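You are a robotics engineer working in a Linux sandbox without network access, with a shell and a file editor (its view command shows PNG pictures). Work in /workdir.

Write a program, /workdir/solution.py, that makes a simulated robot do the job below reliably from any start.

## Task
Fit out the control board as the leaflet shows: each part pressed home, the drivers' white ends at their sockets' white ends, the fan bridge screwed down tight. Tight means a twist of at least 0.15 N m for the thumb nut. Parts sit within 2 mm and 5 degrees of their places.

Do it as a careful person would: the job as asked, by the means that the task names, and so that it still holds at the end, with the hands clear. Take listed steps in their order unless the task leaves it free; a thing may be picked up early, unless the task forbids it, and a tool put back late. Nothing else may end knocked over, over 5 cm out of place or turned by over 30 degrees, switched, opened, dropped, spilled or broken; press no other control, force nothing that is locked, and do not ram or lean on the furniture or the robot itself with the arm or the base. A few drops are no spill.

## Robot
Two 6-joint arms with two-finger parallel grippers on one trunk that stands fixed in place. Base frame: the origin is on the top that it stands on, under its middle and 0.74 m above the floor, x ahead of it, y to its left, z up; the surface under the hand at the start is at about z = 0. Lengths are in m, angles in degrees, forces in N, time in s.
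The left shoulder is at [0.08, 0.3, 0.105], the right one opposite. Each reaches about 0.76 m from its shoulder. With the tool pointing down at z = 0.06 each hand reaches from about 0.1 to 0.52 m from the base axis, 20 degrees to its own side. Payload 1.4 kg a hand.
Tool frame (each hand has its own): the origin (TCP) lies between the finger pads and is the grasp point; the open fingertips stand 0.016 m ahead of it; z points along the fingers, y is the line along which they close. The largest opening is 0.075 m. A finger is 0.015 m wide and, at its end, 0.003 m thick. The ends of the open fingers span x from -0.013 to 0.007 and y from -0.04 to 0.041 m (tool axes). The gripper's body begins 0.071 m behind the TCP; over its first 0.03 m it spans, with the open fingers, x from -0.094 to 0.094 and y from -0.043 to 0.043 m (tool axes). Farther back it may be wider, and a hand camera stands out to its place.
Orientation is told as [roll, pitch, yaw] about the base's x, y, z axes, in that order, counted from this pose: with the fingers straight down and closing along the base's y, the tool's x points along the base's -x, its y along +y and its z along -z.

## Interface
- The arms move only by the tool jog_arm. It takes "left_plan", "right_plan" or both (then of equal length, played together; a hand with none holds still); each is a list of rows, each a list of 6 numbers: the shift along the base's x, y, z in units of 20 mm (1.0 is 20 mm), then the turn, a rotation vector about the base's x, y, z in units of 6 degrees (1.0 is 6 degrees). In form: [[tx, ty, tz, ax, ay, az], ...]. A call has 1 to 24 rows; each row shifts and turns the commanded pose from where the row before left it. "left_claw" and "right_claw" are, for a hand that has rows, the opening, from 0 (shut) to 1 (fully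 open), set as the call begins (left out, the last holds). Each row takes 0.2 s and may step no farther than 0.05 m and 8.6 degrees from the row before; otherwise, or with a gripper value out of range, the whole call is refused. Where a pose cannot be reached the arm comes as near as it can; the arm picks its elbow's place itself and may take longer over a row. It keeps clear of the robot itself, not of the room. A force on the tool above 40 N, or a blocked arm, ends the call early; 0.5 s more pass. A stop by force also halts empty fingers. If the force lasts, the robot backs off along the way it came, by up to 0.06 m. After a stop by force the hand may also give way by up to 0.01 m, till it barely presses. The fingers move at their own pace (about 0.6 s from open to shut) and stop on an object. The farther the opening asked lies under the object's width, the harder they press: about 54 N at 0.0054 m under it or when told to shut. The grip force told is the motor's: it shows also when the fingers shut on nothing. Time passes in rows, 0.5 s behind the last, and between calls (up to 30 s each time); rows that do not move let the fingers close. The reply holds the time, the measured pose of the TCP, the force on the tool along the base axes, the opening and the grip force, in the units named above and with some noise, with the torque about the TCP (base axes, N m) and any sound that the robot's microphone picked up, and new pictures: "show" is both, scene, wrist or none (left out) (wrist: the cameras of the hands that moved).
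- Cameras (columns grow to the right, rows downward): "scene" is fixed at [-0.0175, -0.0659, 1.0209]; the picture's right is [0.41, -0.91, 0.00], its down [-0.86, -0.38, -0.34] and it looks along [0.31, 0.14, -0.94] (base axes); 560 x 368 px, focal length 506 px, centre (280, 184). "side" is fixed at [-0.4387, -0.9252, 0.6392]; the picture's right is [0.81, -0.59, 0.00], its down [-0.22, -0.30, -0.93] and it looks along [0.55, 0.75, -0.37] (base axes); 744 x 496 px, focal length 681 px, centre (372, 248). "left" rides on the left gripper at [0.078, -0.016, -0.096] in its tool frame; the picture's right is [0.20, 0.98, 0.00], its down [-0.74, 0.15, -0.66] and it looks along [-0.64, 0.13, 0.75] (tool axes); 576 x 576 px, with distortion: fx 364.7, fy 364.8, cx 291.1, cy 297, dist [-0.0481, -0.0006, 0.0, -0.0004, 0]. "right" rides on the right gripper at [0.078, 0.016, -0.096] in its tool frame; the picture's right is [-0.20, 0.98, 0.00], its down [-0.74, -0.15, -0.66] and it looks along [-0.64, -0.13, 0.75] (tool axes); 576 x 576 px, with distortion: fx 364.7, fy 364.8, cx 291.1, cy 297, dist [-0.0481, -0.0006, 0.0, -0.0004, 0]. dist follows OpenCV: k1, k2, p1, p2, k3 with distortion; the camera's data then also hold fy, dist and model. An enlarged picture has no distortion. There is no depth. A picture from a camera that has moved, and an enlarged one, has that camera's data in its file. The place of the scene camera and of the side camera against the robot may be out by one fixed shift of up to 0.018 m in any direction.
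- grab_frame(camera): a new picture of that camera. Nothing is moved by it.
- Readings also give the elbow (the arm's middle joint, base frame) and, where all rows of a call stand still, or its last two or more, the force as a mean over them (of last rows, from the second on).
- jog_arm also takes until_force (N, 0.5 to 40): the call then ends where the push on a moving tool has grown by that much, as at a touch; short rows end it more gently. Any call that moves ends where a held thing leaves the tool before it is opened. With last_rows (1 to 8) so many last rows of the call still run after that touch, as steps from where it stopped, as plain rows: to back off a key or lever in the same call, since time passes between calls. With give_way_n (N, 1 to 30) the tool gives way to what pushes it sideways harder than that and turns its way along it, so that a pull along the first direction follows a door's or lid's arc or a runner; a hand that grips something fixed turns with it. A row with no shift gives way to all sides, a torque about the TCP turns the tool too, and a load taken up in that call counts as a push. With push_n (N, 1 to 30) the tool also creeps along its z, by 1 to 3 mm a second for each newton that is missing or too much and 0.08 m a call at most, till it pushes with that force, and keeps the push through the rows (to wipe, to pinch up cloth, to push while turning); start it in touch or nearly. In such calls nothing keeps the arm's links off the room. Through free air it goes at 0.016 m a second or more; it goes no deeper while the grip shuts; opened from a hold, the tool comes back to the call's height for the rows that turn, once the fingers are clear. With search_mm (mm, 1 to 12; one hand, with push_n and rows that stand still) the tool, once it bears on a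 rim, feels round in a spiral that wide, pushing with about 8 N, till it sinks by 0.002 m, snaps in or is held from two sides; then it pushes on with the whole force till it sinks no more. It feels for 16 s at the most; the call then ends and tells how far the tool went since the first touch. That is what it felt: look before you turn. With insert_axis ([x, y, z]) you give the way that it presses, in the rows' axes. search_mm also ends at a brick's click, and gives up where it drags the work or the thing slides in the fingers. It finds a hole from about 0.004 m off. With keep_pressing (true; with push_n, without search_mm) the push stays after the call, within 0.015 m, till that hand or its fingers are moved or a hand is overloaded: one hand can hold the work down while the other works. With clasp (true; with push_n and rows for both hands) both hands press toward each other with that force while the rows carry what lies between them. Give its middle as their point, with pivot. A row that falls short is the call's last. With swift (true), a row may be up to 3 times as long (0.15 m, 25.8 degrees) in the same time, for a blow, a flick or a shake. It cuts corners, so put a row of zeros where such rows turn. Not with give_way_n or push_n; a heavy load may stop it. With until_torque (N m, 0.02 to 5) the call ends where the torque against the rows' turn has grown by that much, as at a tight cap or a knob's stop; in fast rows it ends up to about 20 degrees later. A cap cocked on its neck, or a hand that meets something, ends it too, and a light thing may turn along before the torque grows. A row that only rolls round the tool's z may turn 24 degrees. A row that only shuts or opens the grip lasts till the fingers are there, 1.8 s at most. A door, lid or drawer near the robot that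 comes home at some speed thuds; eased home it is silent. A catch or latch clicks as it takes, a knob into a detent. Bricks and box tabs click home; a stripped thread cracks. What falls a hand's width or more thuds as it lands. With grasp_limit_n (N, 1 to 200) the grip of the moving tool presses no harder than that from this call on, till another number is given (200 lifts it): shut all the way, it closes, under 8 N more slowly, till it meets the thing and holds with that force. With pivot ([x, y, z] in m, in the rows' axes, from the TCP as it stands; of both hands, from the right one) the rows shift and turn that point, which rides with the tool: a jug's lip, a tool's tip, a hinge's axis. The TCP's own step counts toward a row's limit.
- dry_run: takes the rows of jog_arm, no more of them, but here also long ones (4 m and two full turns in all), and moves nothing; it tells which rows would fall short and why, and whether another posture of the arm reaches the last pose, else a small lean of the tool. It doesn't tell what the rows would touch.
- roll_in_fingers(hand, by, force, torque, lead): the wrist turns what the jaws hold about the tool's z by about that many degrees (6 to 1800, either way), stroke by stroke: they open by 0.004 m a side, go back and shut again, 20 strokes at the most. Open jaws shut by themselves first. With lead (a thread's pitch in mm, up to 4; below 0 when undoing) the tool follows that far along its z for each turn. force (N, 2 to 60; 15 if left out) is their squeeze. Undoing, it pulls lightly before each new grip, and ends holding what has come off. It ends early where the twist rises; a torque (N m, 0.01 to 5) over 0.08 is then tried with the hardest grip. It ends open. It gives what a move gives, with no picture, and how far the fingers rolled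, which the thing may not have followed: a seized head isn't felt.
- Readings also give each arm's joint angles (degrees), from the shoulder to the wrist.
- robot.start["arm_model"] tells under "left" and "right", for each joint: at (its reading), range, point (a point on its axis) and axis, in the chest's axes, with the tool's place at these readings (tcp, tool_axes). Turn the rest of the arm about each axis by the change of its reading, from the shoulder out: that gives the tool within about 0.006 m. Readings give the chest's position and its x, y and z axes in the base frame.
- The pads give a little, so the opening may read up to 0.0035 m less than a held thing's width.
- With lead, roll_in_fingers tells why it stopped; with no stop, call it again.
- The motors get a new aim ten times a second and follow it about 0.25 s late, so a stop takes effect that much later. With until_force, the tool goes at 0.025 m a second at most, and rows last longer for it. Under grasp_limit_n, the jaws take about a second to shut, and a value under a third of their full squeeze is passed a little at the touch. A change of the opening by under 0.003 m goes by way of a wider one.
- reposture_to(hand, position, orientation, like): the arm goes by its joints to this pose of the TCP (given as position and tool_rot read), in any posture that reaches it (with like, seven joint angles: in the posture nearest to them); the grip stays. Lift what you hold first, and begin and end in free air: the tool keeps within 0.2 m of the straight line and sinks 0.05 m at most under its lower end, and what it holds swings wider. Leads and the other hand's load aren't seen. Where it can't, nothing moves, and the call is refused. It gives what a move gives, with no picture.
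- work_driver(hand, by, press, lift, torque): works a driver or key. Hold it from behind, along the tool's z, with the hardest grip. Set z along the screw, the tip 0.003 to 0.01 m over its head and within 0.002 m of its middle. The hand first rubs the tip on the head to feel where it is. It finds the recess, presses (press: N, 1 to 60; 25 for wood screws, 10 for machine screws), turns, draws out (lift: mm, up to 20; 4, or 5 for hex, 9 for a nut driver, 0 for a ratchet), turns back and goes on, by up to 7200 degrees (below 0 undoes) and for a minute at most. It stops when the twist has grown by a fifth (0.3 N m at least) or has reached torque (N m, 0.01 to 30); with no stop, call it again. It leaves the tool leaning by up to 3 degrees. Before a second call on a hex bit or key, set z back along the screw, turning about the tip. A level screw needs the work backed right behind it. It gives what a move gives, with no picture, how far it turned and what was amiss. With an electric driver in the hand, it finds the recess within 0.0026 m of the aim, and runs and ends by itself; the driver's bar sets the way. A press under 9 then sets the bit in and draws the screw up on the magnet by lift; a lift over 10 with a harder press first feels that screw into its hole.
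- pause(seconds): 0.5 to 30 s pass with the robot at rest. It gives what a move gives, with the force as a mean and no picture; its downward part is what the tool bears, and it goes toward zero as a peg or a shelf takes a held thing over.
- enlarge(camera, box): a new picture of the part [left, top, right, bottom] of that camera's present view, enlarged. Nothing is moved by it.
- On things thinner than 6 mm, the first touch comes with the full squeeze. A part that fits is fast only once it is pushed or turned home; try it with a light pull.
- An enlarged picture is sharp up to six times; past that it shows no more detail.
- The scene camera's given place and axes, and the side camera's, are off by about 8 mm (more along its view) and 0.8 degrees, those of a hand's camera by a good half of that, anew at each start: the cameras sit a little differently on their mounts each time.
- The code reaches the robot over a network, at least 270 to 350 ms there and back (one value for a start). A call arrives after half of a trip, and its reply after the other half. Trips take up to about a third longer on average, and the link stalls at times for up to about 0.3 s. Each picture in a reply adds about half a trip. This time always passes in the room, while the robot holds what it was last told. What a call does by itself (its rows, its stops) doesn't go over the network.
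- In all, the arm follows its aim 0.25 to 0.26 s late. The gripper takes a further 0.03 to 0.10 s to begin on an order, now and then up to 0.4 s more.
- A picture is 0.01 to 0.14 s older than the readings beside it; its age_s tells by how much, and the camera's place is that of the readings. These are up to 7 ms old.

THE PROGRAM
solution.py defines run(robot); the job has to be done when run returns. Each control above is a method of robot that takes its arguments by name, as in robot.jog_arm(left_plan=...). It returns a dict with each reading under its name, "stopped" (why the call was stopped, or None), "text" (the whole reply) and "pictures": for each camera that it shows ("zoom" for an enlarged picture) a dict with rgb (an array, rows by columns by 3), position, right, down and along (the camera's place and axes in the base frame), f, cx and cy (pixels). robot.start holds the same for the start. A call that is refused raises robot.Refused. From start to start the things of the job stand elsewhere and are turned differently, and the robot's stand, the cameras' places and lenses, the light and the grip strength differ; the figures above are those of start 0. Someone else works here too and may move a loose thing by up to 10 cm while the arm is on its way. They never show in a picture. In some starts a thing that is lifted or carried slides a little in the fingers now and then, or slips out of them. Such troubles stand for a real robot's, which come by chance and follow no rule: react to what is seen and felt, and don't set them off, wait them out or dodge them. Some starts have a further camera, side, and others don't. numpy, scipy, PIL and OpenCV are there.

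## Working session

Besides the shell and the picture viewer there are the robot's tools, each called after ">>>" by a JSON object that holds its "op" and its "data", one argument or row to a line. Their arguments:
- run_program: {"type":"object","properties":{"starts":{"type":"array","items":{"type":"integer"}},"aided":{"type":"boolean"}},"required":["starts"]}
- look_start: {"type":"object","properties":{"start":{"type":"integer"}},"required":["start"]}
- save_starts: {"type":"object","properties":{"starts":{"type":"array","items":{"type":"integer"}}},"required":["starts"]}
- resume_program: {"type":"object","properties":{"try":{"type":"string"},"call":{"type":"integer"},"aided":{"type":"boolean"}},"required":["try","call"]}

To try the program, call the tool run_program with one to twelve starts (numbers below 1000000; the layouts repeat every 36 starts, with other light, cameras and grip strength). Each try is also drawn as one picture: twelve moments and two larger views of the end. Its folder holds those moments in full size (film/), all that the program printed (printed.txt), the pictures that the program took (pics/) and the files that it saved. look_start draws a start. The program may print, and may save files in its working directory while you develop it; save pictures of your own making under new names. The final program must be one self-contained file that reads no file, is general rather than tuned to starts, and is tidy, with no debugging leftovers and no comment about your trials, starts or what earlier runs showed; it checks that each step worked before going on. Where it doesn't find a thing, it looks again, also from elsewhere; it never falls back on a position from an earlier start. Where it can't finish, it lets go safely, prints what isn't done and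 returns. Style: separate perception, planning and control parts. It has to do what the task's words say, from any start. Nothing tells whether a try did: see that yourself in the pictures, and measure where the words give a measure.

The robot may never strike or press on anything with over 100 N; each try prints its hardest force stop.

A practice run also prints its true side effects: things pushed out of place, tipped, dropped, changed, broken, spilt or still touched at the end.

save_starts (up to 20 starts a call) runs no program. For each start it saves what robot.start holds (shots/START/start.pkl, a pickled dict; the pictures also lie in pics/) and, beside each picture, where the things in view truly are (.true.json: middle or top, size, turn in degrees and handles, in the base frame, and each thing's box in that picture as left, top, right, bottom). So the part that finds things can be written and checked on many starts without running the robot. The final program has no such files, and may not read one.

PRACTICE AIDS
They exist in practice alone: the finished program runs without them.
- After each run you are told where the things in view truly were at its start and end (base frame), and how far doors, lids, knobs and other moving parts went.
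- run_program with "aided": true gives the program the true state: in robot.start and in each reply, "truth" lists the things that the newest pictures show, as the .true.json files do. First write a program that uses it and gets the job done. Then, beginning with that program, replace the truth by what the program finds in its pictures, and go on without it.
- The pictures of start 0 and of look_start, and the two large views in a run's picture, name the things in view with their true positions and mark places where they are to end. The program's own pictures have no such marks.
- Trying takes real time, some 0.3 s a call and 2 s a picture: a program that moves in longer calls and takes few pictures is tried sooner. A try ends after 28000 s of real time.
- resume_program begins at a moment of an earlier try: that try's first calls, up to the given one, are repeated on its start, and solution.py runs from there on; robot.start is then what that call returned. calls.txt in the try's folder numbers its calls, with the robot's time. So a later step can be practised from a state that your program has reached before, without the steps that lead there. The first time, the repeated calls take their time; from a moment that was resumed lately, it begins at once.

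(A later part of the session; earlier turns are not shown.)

```bash
cd /workdir; cat src/40_calibration.py dev/hooks.py dev/e4.py dev/build.sh
```

```text
# ======================================================================================
# Perception: where the board, the hands and their cameras truly are
# ======================================================================================

class ArmModel:
    """The true pose of a tool and its camera, given the joint readings.

    The errors are, in groups of six: the joints' zeros, their gains, their play, their sag,
    the pose of the arm's foot, and the pose of the camera on the hand.
    """
    USUAL = np.r_[np.zeros(12), -0.15, np.full(5, -0.04), np.zeros(18)]
    SPREAD = np.r_[1.2, 2, 2, 4, 2.5, 3.5, np.full(6, 0.35), np.full(6, 0.03), np.full(6, 0.4),
                   6, 6, 5, 0.6, 0.6, 0.05, 4, 4, 8, 0.5, 0.5, 0.5]

    def __init__(self, kinematics, told_mount):
        self.kinematics, self.told_mount = kinematics, told_mount
        self.adopt(self.USUAL.copy())

    def adopt(self, errors):
        self.errors = errors
        foot = pose(self.kinematics.base)
        self.foot = nudged(foot, errors[24:30]) @ inv(foot)
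        self.mount = self.told_mount @ pose(errors[30:33], rot(errors[33:]))

    def terms(self, q, play):
        """What each joint's zero, gain, play and sag are multiplied by."""
        weight = apply(self.kinematics.forward(q), (-35, 0, -85))
        levers = np.degrees(self.kinematics.jacobian(q, weight)[2]) / 200
        return np.array([np.ones(6), (q - (0, 20, 90, 40, 90, 0)) / 100, play, levers])

    def bent(self, q, terms):
        return q + np.sum(self.errors[:24].reshape(4, 6) * terms, axis=0)

    def tool(self, q, play=np.zeros(6)):
        return self.foot @ self.kinematics.forward(self.bent(q, self.terms(q, play)))

    def rough_joints(self, tools):
        """Readings for a stack of true tool poses, to within a degree."""
        return self.kinematics.joints(inv(self.foot) @ tools) - self.errors[:6]

    def joints(self, tool, play=np.zeros(6)):
        q = self.rough_joints(tool)
        return q if np.isnan(q).any() else 2 * q + self.errors[:6] - self.bent(q, self.terms(q, play))

    def sensitivity(self, q, terms, point):
        """The camera's pose, and how a point that rides with it moves with each error."""
        bent = self.bent(q, terms)
        camera = self.foot @ self.kinematics.forward(bent) @ self.mount
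        joints = self.kinematics.jacobian(bent, apply(inv(self.foot), point))
        columns = [joints * row for row in terms]
        return camera, np.hstack(columns + [rigid_jacobian(pose(self.kinematics.base), point), rigid_jacobian(camera, point)])


def rigid_jacobian(frame, point):
    """Shift of a point and turn, per mm along and per degree about the axes of a frame that carries it."""
    axes = frame[:3, :3]
    return np.block([[axes, np.radians(np.cross(axes.T, point - frame[:3, 3])).T], [np.zeros((3, 3)), axes]])


class Calibration:
    """Finds the board's place and both arms' errors together from their views of the board."""

    def __init__(self, models):
        self.models, self.board, self.sightings, self.mounts = models, None, [], {}
        spreads = np.r_[100, 100, 30, np.concatenate([m.SPREAD for m in models])]
        self.prior = np.diag(spreads ** -2.0)
        self.information = self.prior

    def columns(self, model):
        first = 3 + len(model.SPREAD) * self.models.index(model)
        return np.r_[0:3, first:first + len(model.SPREAD)]

    def jacobian(self, model, q, terms):
        """The camera's pose, and how the board's pose as seen by it depends on the unknowns."""
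        camera, by_errors = model.sensitivity(q, terms, self.board[:3, 3])
        J = np.zeros((6, len(self.prior)))
        J[:, self.columns(model)] = np.hstack([-np.eye(6)[:, [0, 1, 5]], by_errors])
        joints = by_errors[:, :6]
        return camera, J, joints @ joints.T * 0.04 ** 2 + np.linalg.inv(belief(0.2, 0.04))

    def doubt(self, model, q):
        """Covariance of the board's pose as it would be seen from these joints."""
        _, J, noise = self.jacobian(model, q, model.terms(q, np.zeros(6)))
        return J @ np.linalg.solve(self.information, J.T) + noise

    def add_mount(self, model, fit):
        """Takes in a fit of the gripper's own shape, made in the tool's frame."""
        mount = inv(fit.pose) @ model.mount
        to_mount = rigid_jacobian(model.mount, np.zeros(3))
        covariance = np.linalg.inv(fit.information) + np.linalg.inv(belief(0.4, 0.4))
        self.mounts[model] = (mount, to_mount.T @ np.linalg.solve(covariance, to_mount))
        self.solve()

    def add_board(self, model, q, play, camera, fit):
        if self.board is None:
            self.board = pose((*fit.pose[:2, 3], BOARD_HEIGHT), rot(EZ * heading_of(fit.pose)))
        self.sightings.append((model, q, model.terms(q, play), inv(camera) @ fit.pose, np.linalg.inv(fit.information)))
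        self.solve()

    def solve(self):
        for sweep in range(4):
            gradient = self.prior @ np.r_[np.zeros(3), np.concatenate([m.errors - m.USUAL for m in self.models])]
            self.information = self.prior.copy()
            for model, (mount, weight) in self.mounts.items():
                columns, own = self.columns(model)[-6:], inv(mount) @ model.mount
                self.information[np.ix_(columns, columns)] += weight
                gradient[columns] += weight @ np.r_[own[:3, 3], rotvec(own)]
            for model, q, terms, seen, covariance in self.sightings:
                camera, J, noise = self.jacobian(model, q, terms)
                miss, weight = difference(camera @ seen, self.board), np.linalg.inv(covariance + noise)
                if sweep >= 2:
                    weight = weight / (1 + miss @ weight @ miss / 30)
                self.information += J.T @ weight @ J
                gradient += J.T @ weight @ miss
            step = -np.linalg.solve(self.information, gradient)
            if self.board is not None:
                self.board = nudged(self.board, np.r_[step[:2], 0, 0, 0, step[2]])
            for model in self.models:
                model.adopt(model.errors + step[self.columns(model)[3:]])


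def heading_of(T):
    return float(np.degrees(np.arctan2(T[1, 0], T[0, 0])))


def fit_gripper(view, opening):
    """The gripper's pose in a view whose camera is given in the tool's frame."""
    shape, fits = gripper_shape(opening), []
    for depth in (-12, -4, 4, 12):
        start = pose(view.camera[:3, 2] * depth)
        fits.append(fit_shape(view, shape, start, belief(6, 0.5), reach=9, quick=True))
    best = max(fits, key=lambda fit: fit.evidence)
    return fit_shape(view, shape, best.pose, belief(10, 0.5), reach=2, expected=np.eye(4))


def patches_of(mask, brush):
    """Outlines of the patches in a mask, with their holes filled and what is thinner than the brush cut off."""
    mask = cv2.morphologyEx(np.uint8(mask), cv2.MORPH_CLOSE, np.ones((5, 5)))
    cv2.drawContours(mask, cv2.findContours(mask, cv2.RETR_EXTERNAL, cv2.CHAIN_APPROX_SIMPLE)[0], -1, 1, cv2.FILLED)
    mask = cv2.morphologyEx(mask, cv2.MORPH_OPEN, cv2.getStructuringElement(cv2.MORPH_ELLIPSE, (int(brush) | 1,) * 2))
    return [contour[:, 0] for contour in cv2.findContours(mask, cv2.RETR_EXTERNAL, cv2.CHAIN_APPROX_SIMPLE)[0]]


def rectangle_round(points):
    """Pose and sides of the least rectangle round points that lie level; x runs along its long side."""
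    middle, sides, turn = cv2.minAreaRect(np.float32(points[:, :2]))
    return pose((*middle, points[0, 2]), rot(EZ * (turn + 90 * (sides[1] > sides[0])))), np.array(sorted(sides)[::-1])


def board_by_colour(view, near):
    """Rough poses of the board, from the green patch of about its size that lies nearest to a point."""
    image = view.blurred(1.0)
    green = image[..., 1] - np.maximum(image[..., 0], image[..., 2]) > 0.08 * image[..., 1] + 4
    patches = [rectangle_round(view.on_level(outline, 8.0)) for outline in patches_of(green, 10 * view.f / view.depth(near))]
    patches = [where for where, sides in patches if 130 < sides[0] < 290 and 60 < sides[1] < 190]
    patches.sort(key=lambda where: np.linalg.norm(where[:3, 3] - near))
    return [where @ pose((0, 0, BOARD_HEIGHT - 8), rot(EZ * turn)) for where in patches[:1] for turn in (0, 180)]


def find_board(view, guesses, doubt, blockers):
    """The board's pose in a view, or None; the first of the guesses is in doubt by so many mm."""
    loose, eye = belief(25, 6), view.camera[:3, 3]

    def searched():
        for guess, scale in itertools.product(guesses, (1, 0.96, 1.04, 0.92, 1.08)):
            rotations = [rot(EZ * turn) @ guess[:3, :3] for turn in range(-9, 10, 3)]
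            yield from search_shape(view, BOARD, None, eye + (apply(guess, BOARD.centre) - eye) * scale, rotations, 48, blockers)

    for starts in (guesses[:int(doubt < 30)], searched()):
        fits = [fit_shape(view, BOARD, start, loose, reach=10, blockers=blockers, quick=True) for start in starts]
        if fits:
            best = fit_shape(view, BOARD, max(fits, key=lambda fit: fit.evidence).pose, loose, reach=3, blockers=blockers)
            if best.support > 0.6:
                return best
    return None


# ---- development hooks ----
import pickle, time, sys, traceback, functools, collections
np.set_printoptions(precision=2, suppress=True, linewidth=200)
_logf = open('log.pkl', 'wb')
def log(tag, **k):
    pickle.dump((tag, k), _logf); _logf.flush()
def pack(view):
    return dict(png=cv2.imencode('.jpg', np.uint8(np.clip(view.rgb, 0, 255)), [cv2.IMWRITE_JPEG_QUALITY, 96, cv2.IMWRITE_JPEG_SAMPLING_FACTOR, cv2.IMWRITE_JPEG_SAMPLING_FACTOR_444])[1], f=view.f, cx=view.centre[0] + .5, cy=view.centre[1] + .5, camera=view.camera.copy())
G = collections.namedtuple('G', '')  # placeholder
class State: spy = None; job = None; depth = 0; shots = 0
class Spy:
    def __init__(s, robot):
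        s.r = robot; s.start = robot.start; s.Refused = robot.Refused; s.n = 0; s.t0 = time.time(); s.clock = 0; s.last = robot.start; State.spy = s
    def __getattr__(s, name):
        if name.startswith('__'): raise AttributeError(name)
        def call(**k):
            s.n += 1
            r = getattr(s.r, name)(**k); s.clock = r.get('clock') or s.clock
            if 'left_position' in r: s.last = r
            extra = [l for l in r.get('text', '').split('\n') if l and not l.startswith(('left_', 'right_', 'chest', 'clock', 'left joints', 'right joints', 'stops so far')) and 'times; it has' not in l]
            if extra: dbg('[%s]' % name, ' | '.join(extra)[:500])
            log('call', n=s.n, name=name, args=k, reply={a: b for a, b in r.items() if a not in ('pictures', 'text')})
            return r
        return call
_out = open('debug.txt', 'w', buffering=1)
_print = print
def dbg(*a): _print('%4d %4.0f' % (State.spy.n, State.spy.clock) if State.spy else '', ' ' * State.depth, *a, file=_out)
def print(*a): dbg('PRINT', *a); (_print(*a) if State.depth == 0 else None)
KINDS_ALL = [*SMALL_KINDS, BRIDGE]
NAMES = {id(k.shape): k.name for k in KINDS_ALL}; NAMES[id(BOARD)] = 'board'; NAMES[id(PAD)] = 'pad'; NAMES[id(STAND)] = 'stand'
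for _g in range(-2, 80): NAMES[id(gripper_shape(_g))] = _g
SHAPES = {k.name: k.shape for k in KINDS_ALL} | {'board': BOARD, 'pad': PAD, 'stand': STAND}
def pb(blockers): return [(NAMES[id(s)], w) for s, w in blockers if id(s) in NAMES]
def show(v):
    if isinstance(v, Part): return '%s@%s up%s' % (v.kind.name, np.round(v.middle), np.round(v.pose[2, :3], 1))
    if isinstance(v, Arm): return v.side
    if isinstance(v, Kind): return v.name
    if isinstance(v, Move):
        lean = lambda T: round(float(np.degrees(np.arccos(np.clip(-(T @ v.grasp)[2, 2], -1, 1))) * np.sign((T @ v.grasp)[2, 0] + 1e-9)))
        return 'Move(%.1f %s w%.0f+%.0f lean %d>%d %s up%s org%s)' % (v.cost, 'LR'[v.arm], v.width, v.spare, lean(v.source), lean(v.target), 'final' if v.final else np.round(v.target[:2, 3]), np.round(v.target[2, :3]), np.round(inv(v.grasp)[:3, 3], 1))
    if isinstance(v, np.ndarray): return str(np.round(v[:3, 3], 1)) if v.shape == (4, 4) else str(np.round(v, 2)) if v.size < 8 else ''
    if isinstance(v, (tuple, list)): return '(' + ' '.join(show(x) for x in v[:3]) + ')'
    if isinstance(v, (float, np.floating)): return '%.2f' % v
    return str(v) if isinstance(v, (str, int, bool, np.bool_, type(None))) else ''
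def trace(cls, name, after=None, enter=False):
    f = getattr(cls, name)
    @functools.wraps(f)
    def g(self, *a, **k):
        head = name + ' ' + ' '.join(show(x) for x in a)
        if enter: dbg('>', head)
        State.depth += 1; t = time.process_time()
        try: r = f(self, *a, **k)
        except Setback as e:
            State.depth -= 1
            if not getattr(e, 'told', 0): e.told = 1; dbg('SETBACK in', head, ':', e)
            raise
        State.depth -= 1; t = time.process_time() - t
        extra = after(self, r, *a, **k) if after else ''
        if extra is not None and not (enter and r is None and not extra): dbg(name if enter else head, '->', show(r), extra, '(cpu %.0f)' % t if t > 4 and not enter else '')
        return r
    setattr(cls, name, g)
def keep(tag, view, shape, where, blockers, **k):
    State.shots += 1
    log('fit', n=State.shots, call=State.spy.n, caller=tag, view=pack(view), pose=where, blockers=pb(blockers), shape=NAMES.get(id(shape)), **k); return '#%d' % State.shots
_track, _identify, _fit_shape, _Chart = track, identify, fit_shape, Chart
def track(view, kind, expected, prior, blockers, *a):
    fit = _track(view, kind, expected, prior, blockers, *a); c = sys._getframe(1).f_code.co_name
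    dbg(c, keep(c, view, kind.shape, fit.pose, blockers, start=expected, prior=prior), np.round(difference(fit.pose, expected), 1), 'sup %.2f' % fit.support); return fit
def identify(views, kinds, centre, *a):
    r = _identify(views, kinds, centre, *a)
    if r:
        p = r[0].part; dbg('identify', keep('identify', views[-1][0], p.kind.shape, p.pose, views[-1][1], centre=centre, kinds=[k.name for k in kinds], nviews=len(views)), show(p), 'ev %.0f lead %.0f sup %.2f low %.1f' % (r[0].evidence, lead_of(r), r[0].support, p.corners[:, 2].min()))
    return r
def fit_shape(view, shape, start, prior, reach=1.5, blockers=(), **k):
    fit = _fit_shape(view, shape, start, prior, reach, blockers, **k); f = sys._getframe(1); c = f.f_code.co_name
    if c == 'register':
        p = f.f_locals['point']; dbg('board', keep(c, view, shape, fit.pose, blockers, start=start), np.round(apply(fit.pose @ inv(start), p) - p, 1), 'sup %.2f' % fit.support)
    if c == '<listcomp>' and f.f_back.f_code.co_name == 'check_seat' or c == 'check_seat':
        State.seat = getattr(State, 'seat', []) + [(fit, view, shape, blockers)]
        if len(State.seat) == 3:
            fit_, v, s, b = max(State.seat, key=lambda o: o[0].evidence); State.seat = []; dbg('seat', keep('seat', v, s, fit_.pose, b), 'sup %.2f' % fit_.support)
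    return fit
class Chart(_Chart):
    def __init__(s, view, blockers):
        _Chart.__init__(s, view, blockers); dbg('chart', keep('chart', view, PAD, np.eye(4), blockers), np.round(view.camera[:3, 3]))
def _force(arm): return 'F%s gap %.1f' % (np.array(State.spy.last[arm.side + '_contact_force']), arm.gap)
def _rel(arm): return ('part-seat %s ' % np.round(offset_from(arm.load.kind, arm.carried, State.seatpose), 1) if arm.load and getattr(State, 'seatpose', None) is not None and np.linalg.norm(arm.carried[:3, 3] - State.seatpose[:3, 3]) < 25 else 'z %.1f ' % arm.tool[2, 3]) + _force(arm)
def snapshot(job):
    b = job.bench; t = b.terrain
    return dict(n=State.spy.n, fixtures={NAMES[id(s)]: w for s, w in b.fixtures.items()}, parts=[(p.kind.name, p.pose, p.covariance, p.home) for p in b.parts], terrain=np.packbits([t.free, t.shown, t.paper]),
                arms=[dict(errors=a.model.errors, q=a.q, aim=a.aim, play=a.play, lead=a.lead, in_step=a.in_step, gap=a.gap) for a in job.trunk.arms], undone=list(job.undone))
def restore(job, d):
    b = job.bench; K = {k.name: k for k in KINDS_ALL}
    b.fixtures = {SHAPES[n]: w for n, w in d['fixtures'].items()}; b.parts = [Part(K[n], w, c, h) for n, w, c, h in d['parts']]
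    b.terrain.free, b.terrain.shown, b.terrain.paper = np.unpackbits(d['terrain'])[:3 * NOWHERE.size].reshape(3, *NOWHERE.shape) > 0; b.terrain.update()
    for a, s in zip(job.trunk.arms, d['arms']):
        a.model.adopt(s['errors']); a.q, a.aim, a.play, a.lead, a.in_step, a.gap = (s[k] for k in ('q', 'aim', 'play', 'lead', 'in_step', 'gap'))
    job.undone = list(d['undone'])
_advance = Job.advance
def advance(self, part, seat):
    State.seatpose = seat; log('state', **snapshot(self)); return _advance(self, part, seat)
Job.advance = advance
def _surveyed(self, r, *a):
    if State.job: log('state', **snapshot(State.job))
    return 'missing %s fixtures %s' % ([k.name for k in KINDS_ALL if self.bench.missing(k)], [NAMES[id(s)] for s in self.bench.fixtures])
trace(Eyes, 'calibrate'); trace(Eyes, 'survey', _surveyed, True); trace(Eyes, 'check_seat')
trace(Trunk, 'move', lambda *a, **k: None); trace(Arm, 'jog', lambda *a, **k: None)
trace(Arm, 'lower', lambda s, r, *a: _rel(s)); trace(Arm, 'push', lambda s, r, *a: _rel(s))
trace(Hands, 'pick', lambda s, r, *a: _force(r), True); trace(Hands, 'reach_round', lambda s, r, p, m: 'err %s' % np.round(difference(r.tool, p.pose @ m.grasp), 1))
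trace(Hands, 'set_down', None, True); trace(Hands, 'insert', None, True); trace(Hands, 'line_up', lambda s, r, arm, seat: _rel(arm)); trace(Hands, 'press', None, True); trace(Hands, 'recover', None, True)
trace(Job, 'plan'); trace(Job, 'make_room', None, True); trace(Job, 'advance', None, True); trace(Job, 'fit', None, True)
_init = Job.__init__
def __init__(self, robot): _init(self, robot); State.job = self
Job.__init__ = __init__
def start_number(): return int(os.getcwd().split('start')[-1].split('_')[0])
_run = run
def run(robot):
    try: _run(Spy(robot))
    except Exception: dbg(traceback.format_exc()); raise
    finally: dbg('END wall %.0f cpu %.0f' % (time.time() - State.spy.t0, time.process_time()))
def screw_down(self, arm, part, seat):
    dbg('nut held', np.round(difference(arm.held, np.eye(4)), 1), 'q', arm.q, _rel(arm))
    arm.load = None
    for i in range(7):
        reply = arm.roll(by=720 if i else 360, lead=NUT_PITCH, torque=NUT_TORQUE)
        dbg('rolled; tool-seat', np.round(arm.tool[:3, 3] - seat[:3, 3], 1), 'z', arm.tool[:3, 2], 'q', arm.q, _force(arm), {k: v for k, v in reply.items() if not k.startswith(('left', 'right', 'chest', 'pict', 'text'))})
        try: off = self.eyes.check_seat(arm, part, seat)
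        except Setback: off = None
        if off is None or off[2] < 0.5 and i > 1: break
    arm.restart(); arm.rise(EZ * 40); self.eyes.check_seat(arm, part, seat)
    return True
Job.screw_down = screw_down
_slip_on = Hands.slip_on
def slip_on(self, arm, seat, floor):
    r = _slip_on(self, arm, seat, floor); dbg('slip_on', r, _rel(arm))
    return False if arm.load.kind is NUT else r
Hands.slip_on = slip_on
if start_number() in (1, 2): STEPS_ALL = STEPS
_carry = Job.carry_out
def carry_out(self):
    if start_number() not in (1, 2): return _carry(self)
    self.eyes.calibrate(); self.eyes.survey()
    for step in STEPS[3:]:
        for name, kind, place in step: self.fit(name, kind, self.bench.board @ pose(place))
Job.carry_out = carry_out
#!/bin/bash
# build.sh [dev files...]: sources, then any development additions
cd /workdir; cat src/*.py "$@" > solution.py; python3 -m py_compile solution.py && wc -l solution.py
```

```bash
cd /workdir; ls runs | tail -8; grep -n "fit 15 A\|fit 10 A\|fit relay" runs/014_start4/debug.txt; awk '/> fit 15 A/,/> fit relay/' runs/014_start4/debug.txt | cut -c1-200 | head -150
```

```text
013_start21
013_start27
013_start28
013_start3
014_start0
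014_start1
014_start2
014_start4
164: 263  574  > fit 15 A fuse blue fuse [324.6  -6.7  25.6]
222: 355  744  > fit 10 A fuse red fuse [324.9 -39.7  25.6]
277: 426  873  > fit relay relay [325.2 -75.7  26.6]
 263  574  > fit 15 A fuse blue fuse [324.6  -6.7  25.6]
 263  574   > advance blue fuse@[224. -83.   3.] up[-0. -1.  0.] [324.6  -6.7  25.6]
 265  577    identify #84 blue fuse@[222. -83.   3.] up[-0.  1.  0.] ev 137 lead 49 sup 0.80 low 0.6
 265  577    plan blue fuse@[222. -83.   2.] up[-0.  1.  0.]  -> Move(21.5 L w19+11 lean -2>0 [208. -74.] up[0. 1. 0.] org[ 6.2  0.  15. ])  
 265  577    > pick blue fuse@[222. -83.   2.] up[-0.  1.  0.] Move(21.5 L w19+11 lean -2>0 [208. -74.] up[0. 1. 0.] org[ 6.2  0.  15. ])
 269  593      refit #85 [ 2.  -0.2  1.  -0.4  0.3 -0.2] sup 0.67
 277  606      lower 17.40 -> None z 15.1 F[-1.4  4.5 -0.4] gap 30.2 
 277  606     reach_round blue fuse@[222. -83.   2.] up[-0.  1.  0.] Move(21.5 L w19+11 lean -2>0 [208. -74.] up[0. 1. 0.] org[ 6.2  0.  15. ]) -> left err [ 1.3 -1.2 -2.3 -0.3 -0.7  0.2] 
 280  609     measure_load #86 [ 0.1  2.  -0.1  0.1 -0.5  0.6] sup 0.62
 280  609    pick -> left F[ 0.8 -1.3  0.2] gap 18.0 
 280  609    > set_down left [207.6 -73.5   2.4]
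 282  612     measure_load #87 [-0.1  0.   0.1  0.2 -0.2  0.1] sup 0.64
 289  624     lower 13.97 -> None z 16.3 F[-0.2  2.5  3.8] gap 18.0 
 291  627   advance -> False  
 291  627   > advance blue fuse@[206. -75.   2.] up[-0.  1.  0.] [324.6  -6.7  25.6]
 295  639    identify #88 blue fuse@[204. -75.   3.] up[ 0.  -1.   0.1] ev 130 lead 65 sup 0.84 low 0.5
 295  639    plan blue fuse@[204. -75.   2.] up[ 0.  -1.   0.1]  -> Move(7.8 L w19+11 lean 31>-55 final up[0. 0. 1.] org[-0.9  0.  17.1])  
 295  639    > pick blue fuse@[204. -75.   2.] up[ 0.  -1.   0.1] Move(7.8 L w19+11 lean 31>-55 final up[0. 0. 1.] org[-0.9  0.  17.1])
 299  653      refit #89 [ 1.1  0.4  2.2  0.1 -0.1 -0.5] sup 0.81
 305  663      lower 16.02 -> None z 15.5 F[-0.7  5.   0.9] gap 29.9 
 305  663     reach_round blue fuse@[204. -75.   2.] up[ 0.  -1.   0.1] Move(7.8 L w19+11 lean 31>-55 final up[0. 0. 1.] org[-0.9  0.  17.1]) -> left err [ 0.1  0.  -1.7  0.8 -0.3 -0. ] 
 308  667     measure_load #90 [-0.1  0.1 -0.   0.8 -0.1 -0.4] sup 0.87
 308  667    pick -> left F[ 0.4 -8.2  1.5] gap 18.0 
 308  667    > insert left [324.6  -6.7  25.6]
 311  676      measure_load #91 [-0.7  0.1  1.1 -0.2  0.2 -0.1] sup 0.94
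 311  676      board #92 [-0.8 -1.  -0.5] sup 0.75
 318  687      measure_load #93 [-0.2  0.   0.3 -0.1  0.3 -0.1] sup 0.93
 318  687      board #94 [1.2 0.9 0.3] sup 0.76
 321  690      measure_load #95 [-0.2  0.   0.4 -0.3  3.1 -0.2] sup 0.92
 321  690      board #96 [ 0.1 -0.4  0.1] sup 0.76
 327  699      measure_load #97 [-0.1  0.   0.1 -0.3  1.8 -0.2] sup 0.92
 327  699      board #98 [-0.3  0.1 -0.1] sup 0.76
 333  708      measure_load #99 [-0.1  0.   0.1 -0.4  2.1 -0.2] sup 0.91
 333  708      board #100 [-0.1  0.1 -0.1] sup 0.76
 333  708     line_up left [324.6  -6.7  25.6] -> None part-seat [ 1.  -1.2 10.2  0.2  2.3 -0.3] F[ 0.8  1.3 -0.5] gap 18.0 
 337  715     lower 38.28 -> None part-seat [ 1.6  0.   5.5  1.   2.2 -0. ] F[-2.2  2.3  4.4] gap 18.0 
 338  716     push 10 [326.19  -6.64  31.09] -> False part-seat [ 0.5 -1.   3.4  0.7  2.7 -0.3] F[-1.5  0.6  9.2] gap 18.0 
 339  718    insert -> False  
 342  721     board #101 [ 0.1 -0.2 -0.2] sup 0.71
 342  721     seat #102 sup 0.78
 342  721    check_seat left blue fuse@[326.  -8.  34.] up[0. 0. 1.] [324.6  -6.7  25.6] -> [-0.16 -1.2   5.21  0.55 -1.43 -0.71]  
 344  726     board #103 [-0.1 -0.6  0.2] sup 0.81
 344  726     seat #104 sup 0.81
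 344  726    check_seat left blue fuse@[324.  -8.  34.] up[-0.  0.  1.] [324.6  -6.7  25.6] -> [-0.1  -0.9   5.19  2.57  1.16  0.91]  
 344  726    > press left blue fuse@[325.  -8.  34.] up[-0. -0.  1.] [323.8  -6.7  54. ]
 347  732     lower 57.68 -> None z 57.7 F[-4.   3.7  0.8] gap 0.0 
 348  733     push 10 [324.48  -7.34  41.66] -> False z 56.6 F[-1.3  1.4  7.6] gap 0.0 
 349  735     push 16 [323.97  -6.57  40.56] -> False z 52.9 F[ 0.3  1.  12.7] gap 0.0 
 350  737     push 22 [323.39  -1.58  36.92] -> False z 51.8 F[-0.4  2.  18.2] gap 0.0 
 351  738     push 27 [322.89  -0.54  35.8 ] -> False z 49.8 F[ 3.4 -2.5 23.7] gap 0.0 
 352  740       [jog_arm] heard: snap
 352  740     push 31 [322.11   0.18  33.81] -> True z 47.4 F[ 1.8 -0.9 26.7] gap 0.0 
 354  744    press -> True  
 355  744     board #105 [-1.3 -0.6 -0.1] sup 0.78
 355  744     seat #106 sup 0.92
 355  744    check_seat left blue fuse@[325.  -8.  34.] up[-0. -0.  1.] [324.6  -6.7  25.6] -> [-0.52  0.32  0.81  0.01  0.55  0.1 ]  
 355  744   advance -> True  
 355  744  fit -> True  
 355  744  > fit 10 A fuse red fuse [324.9 -39.7  25.6]
 355  744   > advance red fuse@[ 432. -153.    6.] up[-0.   1.   0.1] [324.9 -39.7  25.6]
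 358  752    identify #107 red fuse@[ 434. -152.    1.] up[0. 1. 0.] ev 131 lead 46 sup 0.86 low -2.0
 358  752    plan red fuse@[ 434. -152.    3.] up[0. 1. 0.]  -> Move(21.7 R w19+11 lean -3>0 [ 445. -243.] up[0. 1. 0.] org[ 6.2  0.  15. ])  
 358  752    > pick red fuse@[ 434. -152.    3.] up[0. 1. 0.] Move(21.7 R w19+11 lean -3>0 [ 445. -243.] up[0. 1. 0.] org[ 6.2  0.  15. ])
 360  760      refit #108 [-0.6 -0.4  0.1 -0.5  0.2  0.5] sup 0.80
 366  770      lower 17.65 -> None z 17.1 F[-2.8 -0.8  0.6] gap 30.2 
 366  770     reach_round red fuse@[ 434. -152.    3.] up[0. 1. 0.] Move(21.7 R w19+11 lean -3>0 [ 445. -243.] up[0. 1. 0.] org[ 6.2  0.  15. ]) -> right err [-0.6 -0.  -0.6  0.4  0.8  0.1] 
 369  774     measure_load #109 [-0.7  0.3  0.5  0.2 -0.5 -0.5] sup 0.83
 369  774    pick -> right F[-1.4 -0.1 -1.3] gap 18.0 
 369  774    > set_down right [ 445.  -243.     2.4]
 372  781     measure_load #110 [ 0.  -0.   0.  -0.2 -1.5  0. ] sup 0.74
 377  789     lower 16.30 -> None z 17.8 F[-2.5 -0.5  2.9] gap 18.0 
 379  793   advance -> False  
 379  793   > advance red fuse@[ 445. -242.    3.] up[0. 1. 0.] [324.9 -39.7  25.6]
 381  795    identify #111 red fuse@[ 445. -242.    3.] up[-0.  -1.   0.1] ev 153 lead 62 sup 0.77 low 0.3
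 381  795    plan red fuse@[ 445. -242.    2.] up[-0.  -1.   0.1]  -> Move(7.0 R w19+11 lean 35>-50 final up[0. 0. 1.] org[-3.3  0.  16. ])  
 381  795    > pick red fuse@[ 445. -242.    2.] up[-0.  -1.   0.1] Move(7.0 R w19+11 lean 35>-50 final up[0. 0. 1.] org[-3.3  0.  16. ])
 383  803      refit #112 [-0.4 -1.2  1.9 -0.9  0.1 -0.3] sup 0.82
 389  812      lower 15.92 -> None z 16.4 F[-4.2 -0.8  0.9] gap 29.9 
 389  812     reach_round red fuse@[ 445. -242.    2.] up[-0.  -1.   0.1] Move(7.0 R w19+11 lean 35>-50 final up[0. 0. 1.] org[-3.3  0.  16. ]) -> right err [ 0.3  0.4 -0.7  0.2  0.  -0. ] 
 392  816     measure_load #113 [-0.9 -0.3  0.8 -0.1  1.8  0.7] sup 0.68
 392  816    pick -> right F[4.9 3.7 0.8] gap 18.0 
 392  816    > insert right [324.9 -39.7  25.6]
 395  824      measure_load #114 [-0.6 -0.1  1.   0.1  1.4  0. ] sup 0.93
 395  824      board #115 [ 0.6 -0.4 -0.3] sup 0.75
 399  831      measure_load #116 [-0.1 -0.   0.2  0.1  1.3  0.1] sup 0.95
 399  831      board #117 [-0.3  0.5  0.3] sup 0.77
 401  833      measure_load #118 [-0.2 -0.   0.2  0.2  0.6  0.3] sup 0.94
 401  833      board #119 [ 0.2 -0.4 -0.3] sup 0.77
 401  833     line_up right [324.9 -39.7  25.6] -> None part-seat [ 0.3  1.   9.1  0.3  0.4 -0.2] F[0.  1.1 0.9] gap 18.0 
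 405  839     lower 36.28 -> None part-seat [ 1.   0.2  5.7 -0.8  0.2 -0.3] F[-4.2 -3.5  6. ] gap 18.0 
 406  841     push 10 [325.88 -39.46  31.34] -> False part-seat [ 0.2  0.8  3.4 -1.1  0.5  0.2] F[-2.2  1.7 11.3] gap 18.0 
 407  843     push 16 [325.05 -38.87  28.98] -> False part-seat [-0.2  0.6  2.4 -1.8  0.6  1.1] F[-4.4 -1.3 19.2] gap 18.0 
 408  844     push 22 [324.69 -39.11  27.95] -> False part-seat [-1.5 -0.1 -1.  -2.2  0.5  1.7] F[-5.5 -3.9 24. ] gap 18.0 
 409  846     push 27 [323.33 -39.79  24.64] -> False part-seat [-3.1 -2.3 -4.1 -3.   0.3  2.6] F[-6.9 -3.8 30.4] gap 18.0 
 410  848     push 31 [321.78 -41.96  21.46] -> False part-seat [-3.5 -2.8 -4.7 -3.5 -0.4  3.7] F[-8.2 -5.4 35. ] gap 18.0 
 411  849    insert -> False  
 414  853     board #120 [ 0.4 -0.5 -0.1] sup 0.76
 414  853     seat #121 sup 0.79
 414  853    check_seat right red fuse@[325. -40.  32.] up[-0. -0.  1.] [324.9 -39.7  25.6] -> [ 0.22  1.05  4.   -2.37 -1.21 -0.  ]  
 416  857     board #122 [-0.2  0.7 -0.2] sup 0.84
 416  857     seat #123 sup 0.91
 416  857    check_seat right red fuse@[325. -38.  33.] up[0. 0. 1.] [324.9 -39.7  25.6] -> [-0.32  1.    3.99 -2.45 -2.14 -0.07]  
 416  857    > press right red fuse@[324. -39.  33.] up[0. 0. 1.] [324.1 -39.7  54. ]
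 421  866     lower 56.47 -> None z 58.7 F[-2.6 -2.4  2. ] gap 0.0 
 422  868     push 10 [324.99 -37.56  42.71] -> False z 58.4 F[-1.6 -1.4  7.7] gap 0.0 
 423  869       [jog_arm] heard: snap
 423  869     push 16 [325.43 -38.24  42.37] -> True z 53.8 F[-1.2 -1.6 11.5] gap 0.0 
 425  873    press -> True  
 426  873     board #124 [ 0.  -0.2 -0.1] sup 0.82
 426  873     seat #125 sup 0.95
 426  873    check_seat right red fuse@[324. -39.  33.] up[0. 0. 1.] [324.9 -39.7  25.6] -> [-0.27  0.27  0.46 -0.77  0.63 -0.1 ]  
 426  873   advance -> True  
 426  873  fit -> True  
 426  873  > fit relay relay [325.2 -75.7  26.6]
```

```bash
cd /workdir; cat dev/fits.py; python3 dev/fits.py runs/014_start0 123 124 125 126 127 128 2>&1 | tail -3; grep -n "#12[2-9]\|#13[01]" runs/014_start0/debug.txt | cut -c1-200
```

```text
# fits.py run n1 n2 ... : overlay of logged fits
exec(open('/workdir/dev/env.py').read())
K={k.name:k.shape for k in [*SMALL_KINDS,BRIDGE]}|{'board':BOARD,'pad':PAD,'stand':STAND}
def shp(n): return K[n] if n in K else gripper_shape(n)
ims=[]; run=None; L=None; raw=False
for a in sys.argv[1:]:
    if a=='raw': raw=True; continue
    if 'start' in a: run=a; L={k['n']:k for t,k in logof(run) if t=='fit'}; continue
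    k=L[int(a)]; v=unpack(k['view']); bl=[(shp(n),w) for n,w in k['blockers']]
    im=draw(v,shp(k['shape']),k['pose'],blockers=bl) if k['caller']!='chart' else bgr(v)
    cv2.putText(im,'%s #%s %s'%(run,a,k['caller']),(4,16),0,.55,(255,255,255)); ims.append(im)
    if raw: ims.append(bgr(v))
c=3 if len(ims)<=6 and not raw else 4
tile(ims,min(c,len(ims)),'tmp/a.png',1 if len(ims)<=3 else 0.8 if len(ims)<=6 else 0.62)
                                                   ~~~~~^^^^^
  File "<string>", line 10, in logof
FileNotFoundError: [Errno 2] No such file or directory: '/workdir/runs/runs/014_start0/log.pkl'
346: 461  970     board #122 [-1.   0.1 -0.2] sup 0.74
347: 461  970     seat #123 sup 0.75
349: 463  974     board #124 [ 0.1  0.1 -2. ] sup 0.77
350: 463  974     seat #125 sup 0.80
360: 476  996     board #126 [-0.3  0.5  0.1] sup 0.77
361: 476  996     seat #127 sup 0.28
367: 480 1003    identify #128 red fuse@[307. -48.  35.] up[ 0. -0.  1.] ev 60 lead 11 sup 0.42 low 25.6
368: 482 1008    identify #129 red fuse@[314. -48.  40.] up[0.1 0.  1. ] ev 70 lead 36 sup 0.57 low 29.9
369: 484 1013    identify #130 red fuse@[314. -48.  40.] up[0.1 0.  1. ] ev 42 lead 0 sup 0.11 low 30.2
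374: 488 1025    chart #131 [259. -69. 274.]
```

```bash
cd /workdir; sed -n 325,372p runs/014_start0/debug.txt | cut -c1-180; python3 dev/fits.py raw 014_start0 123 125 127 128 129 130 2>&1 | tail -3
```

```text
 422  902    > pick red fuse@[174. -61.   2.] up[0.  1.  0.1] Move(7.0 R w19+11 lean 35>-50 final up[0. 0. 1.] org[-3.3  0.  16. ])
 424  909      refit #114 [ 0.4 -0.6  1.  -0.7 -0.3 -0.3] sup 0.90
 430  919      lower 15.87 -> None z 18.4 F[-0.6  0.5  5.3] gap 30.0 
 430  919     reach_round red fuse@[174. -61.   2.] up[0.  1.  0.1] Move(7.0 R w19+11 lean 35>-50 final up[0. 0. 1.] org[-3.3  0.  16. ]) -> right err [ 0.8 -0.2  1.4 -0.8 -0.2  0.
 433  923     measure_load #115 [-0.2 -1.3  1.1  0.1  2.6  0.7] sup 0.78
 433  923    pick -> right F[0.7 0.8 0.5] gap 18.1 
 433  923    > insert right [310.3 -43.7  25.6]
 436  931      measure_load #116 [-0.4 -0.1  0.6  0.2 -0.2  0.1] sup 0.91
 436  931      board #117 [ 0.8 -0.4  0.6] sup 0.74
 443  942      measure_load #118 [-0.3 -0.1  0.4  0.3  0.2  0.2] sup 0.90
 443  942      board #119 [ 0.2 -0.4 -0.2] sup 0.71
 449  951      measure_load #120 [-0.2 -0.   0.2  0.2  0.7  0.2] sup 0.87
 449  951      board #121 [ 0.5  0.2 -0.2] sup 0.73
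 449  951     line_up right [310.3 -43.7  25.6] -> None part-seat [ 0.1  0.3 10.2  0.6  0.1  0.5] F[-2.1 -3.  -1. ] gap 18.1 
 452  956     lower 36.35 -> None part-seat [-0.5 -0.6  5.1 -0.1  0.5  0.5] F[-1.4 -2.   4. ] gap 18.1 
 453  958     push 10 [309.82 -44.28  30.69] -> False part-seat [-1.7  0.8  3.1  0.2  1.   0.7] F[-1.8  1.2  9.2] gap 18.1 
 454  960     push 16 [308.64 -42.95  28.72] -> False part-seat [-2.4  1.1  1.5  0.5  1.2  0.9] F[-3.8 -1.3 17.1] gap 18.1 
 455  961     push 22 [307.95 -42.65  27.13] -> False part-seat [-3.5  1.1 -2.5  0.9  1.1  1.2] F[-5.4 -1.9 22.7] gap 18.1 
 456  963     push 27 [306.77 -42.62  23.07] -> False part-seat [-5.5  0.3 -5.6  1.1  1.1  1.5] F[-6.2 -4.8 30.7] gap 18.1 
 457  964     push 31 [304.81 -43.38  19.98] -> False part-seat [-6.9  0.6 -6.7  1.7  0.7  1.9] F[-8.3 -5.9 36.1] gap 18.1 
 458  966    insert -> False  
 461  970     board #122 [-1.   0.1 -0.2] sup 0.74
 461  970     seat #123 sup 0.75
 461  970    check_seat right red fuse@[309. -44.  32.] up[ 0. -0.  1.] [310.3 -43.7  25.6] -> [-0.06 -0.25  5.22  2.   -1.47 -1.31]  
 463  974     board #124 [ 0.1  0.1 -2. ] sup 0.77
 463  974     seat #125 sup 0.80
 463  974    check_seat right red fuse@[310. -44.  34.] up[-0.  0.  1.] [310.3 -43.7  25.6] -> [-0.32 -0.16  4.85  1.28 -1.75 -0.49]  
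 463  974    > press right red fuse@[310. -44.  33.] up[-0.  0.  1.] [309.5 -43.7  54. ]
 468  984     lower 57.34 -> None z 61.7 F[-1.8 -1.8  4.2] gap 0.0 
 469  985     push 10 [309.77 -44.23  45.68] -> False z 61.0 F[-0.7 -0.2  6.8] gap 0.0 
 470  987     push 16 [309.69 -45.09  45.01] -> False z 57.6 F[ 0.2  1.6 12.9] gap 0.0 
 471  988     push 22 [310.17 -49.49  41.65] -> False z 56.3 F[ 0.4  0.4 18.7] gap 0.0 
 472  990     push 27 [309.59 -50.65  40.26] -> False z 54.8 F[-0.1  0.2 22.9] gap 0.0 
 473  992     push 31 [309.07 -51.15  38.79] -> False z 52.5 F[ 0.3  1.6 26.2] gap 0.0 
 475  996    press -> False  
 476  996     board #126 [-0.3  0.5  0.1] sup 0.77
 476  996     seat #127 sup 0.28
 476  996    check_seat right red fuse@[310. -44.  33.] up[-0.  0.  1.] [310.3 -43.7  25.6] -> None  
 476  996   SETBACK in advance red fuse@[176. -61.   2.] up[0. 1. 0.] [310.3 -43.7  25.6] : the red fuse did not go home
 476  996   PRINT 10 A fuse: the red fuse did not go home; trying again
 476  996   > recover 
 478 1000   > advance red fuse@[310. -44.  33.] up[-0.  0.  1.] [310.3 -43.7  25.6]
 480 1003    identify #128 red fuse@[307. -48.  35.] up[ 0. -0.  1.] ev 60 lead 11 sup 0.42 low 25.6
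 482 1008    identify #129 red fuse@[314. -48.  40.] up[0.1 0.  1. ] ev 70 lead 36 sup 0.57 low 29.9
 484 1013    identify #130 red fuse@[314. -48.  40.] up[0.1 0.  1. ] ev 42 lead 0 sup 0.11 low 30.2
 484 1013   SETBACK in advance red fuse@[310. -44.  33.] up[-0.  0.  1.] [310.3 -43.7  25.6] : the red fuse is not where it was
 484 1013   PRINT 10 A fuse: the red fuse is not where it was; trying again
 484 1013   > recover 
```

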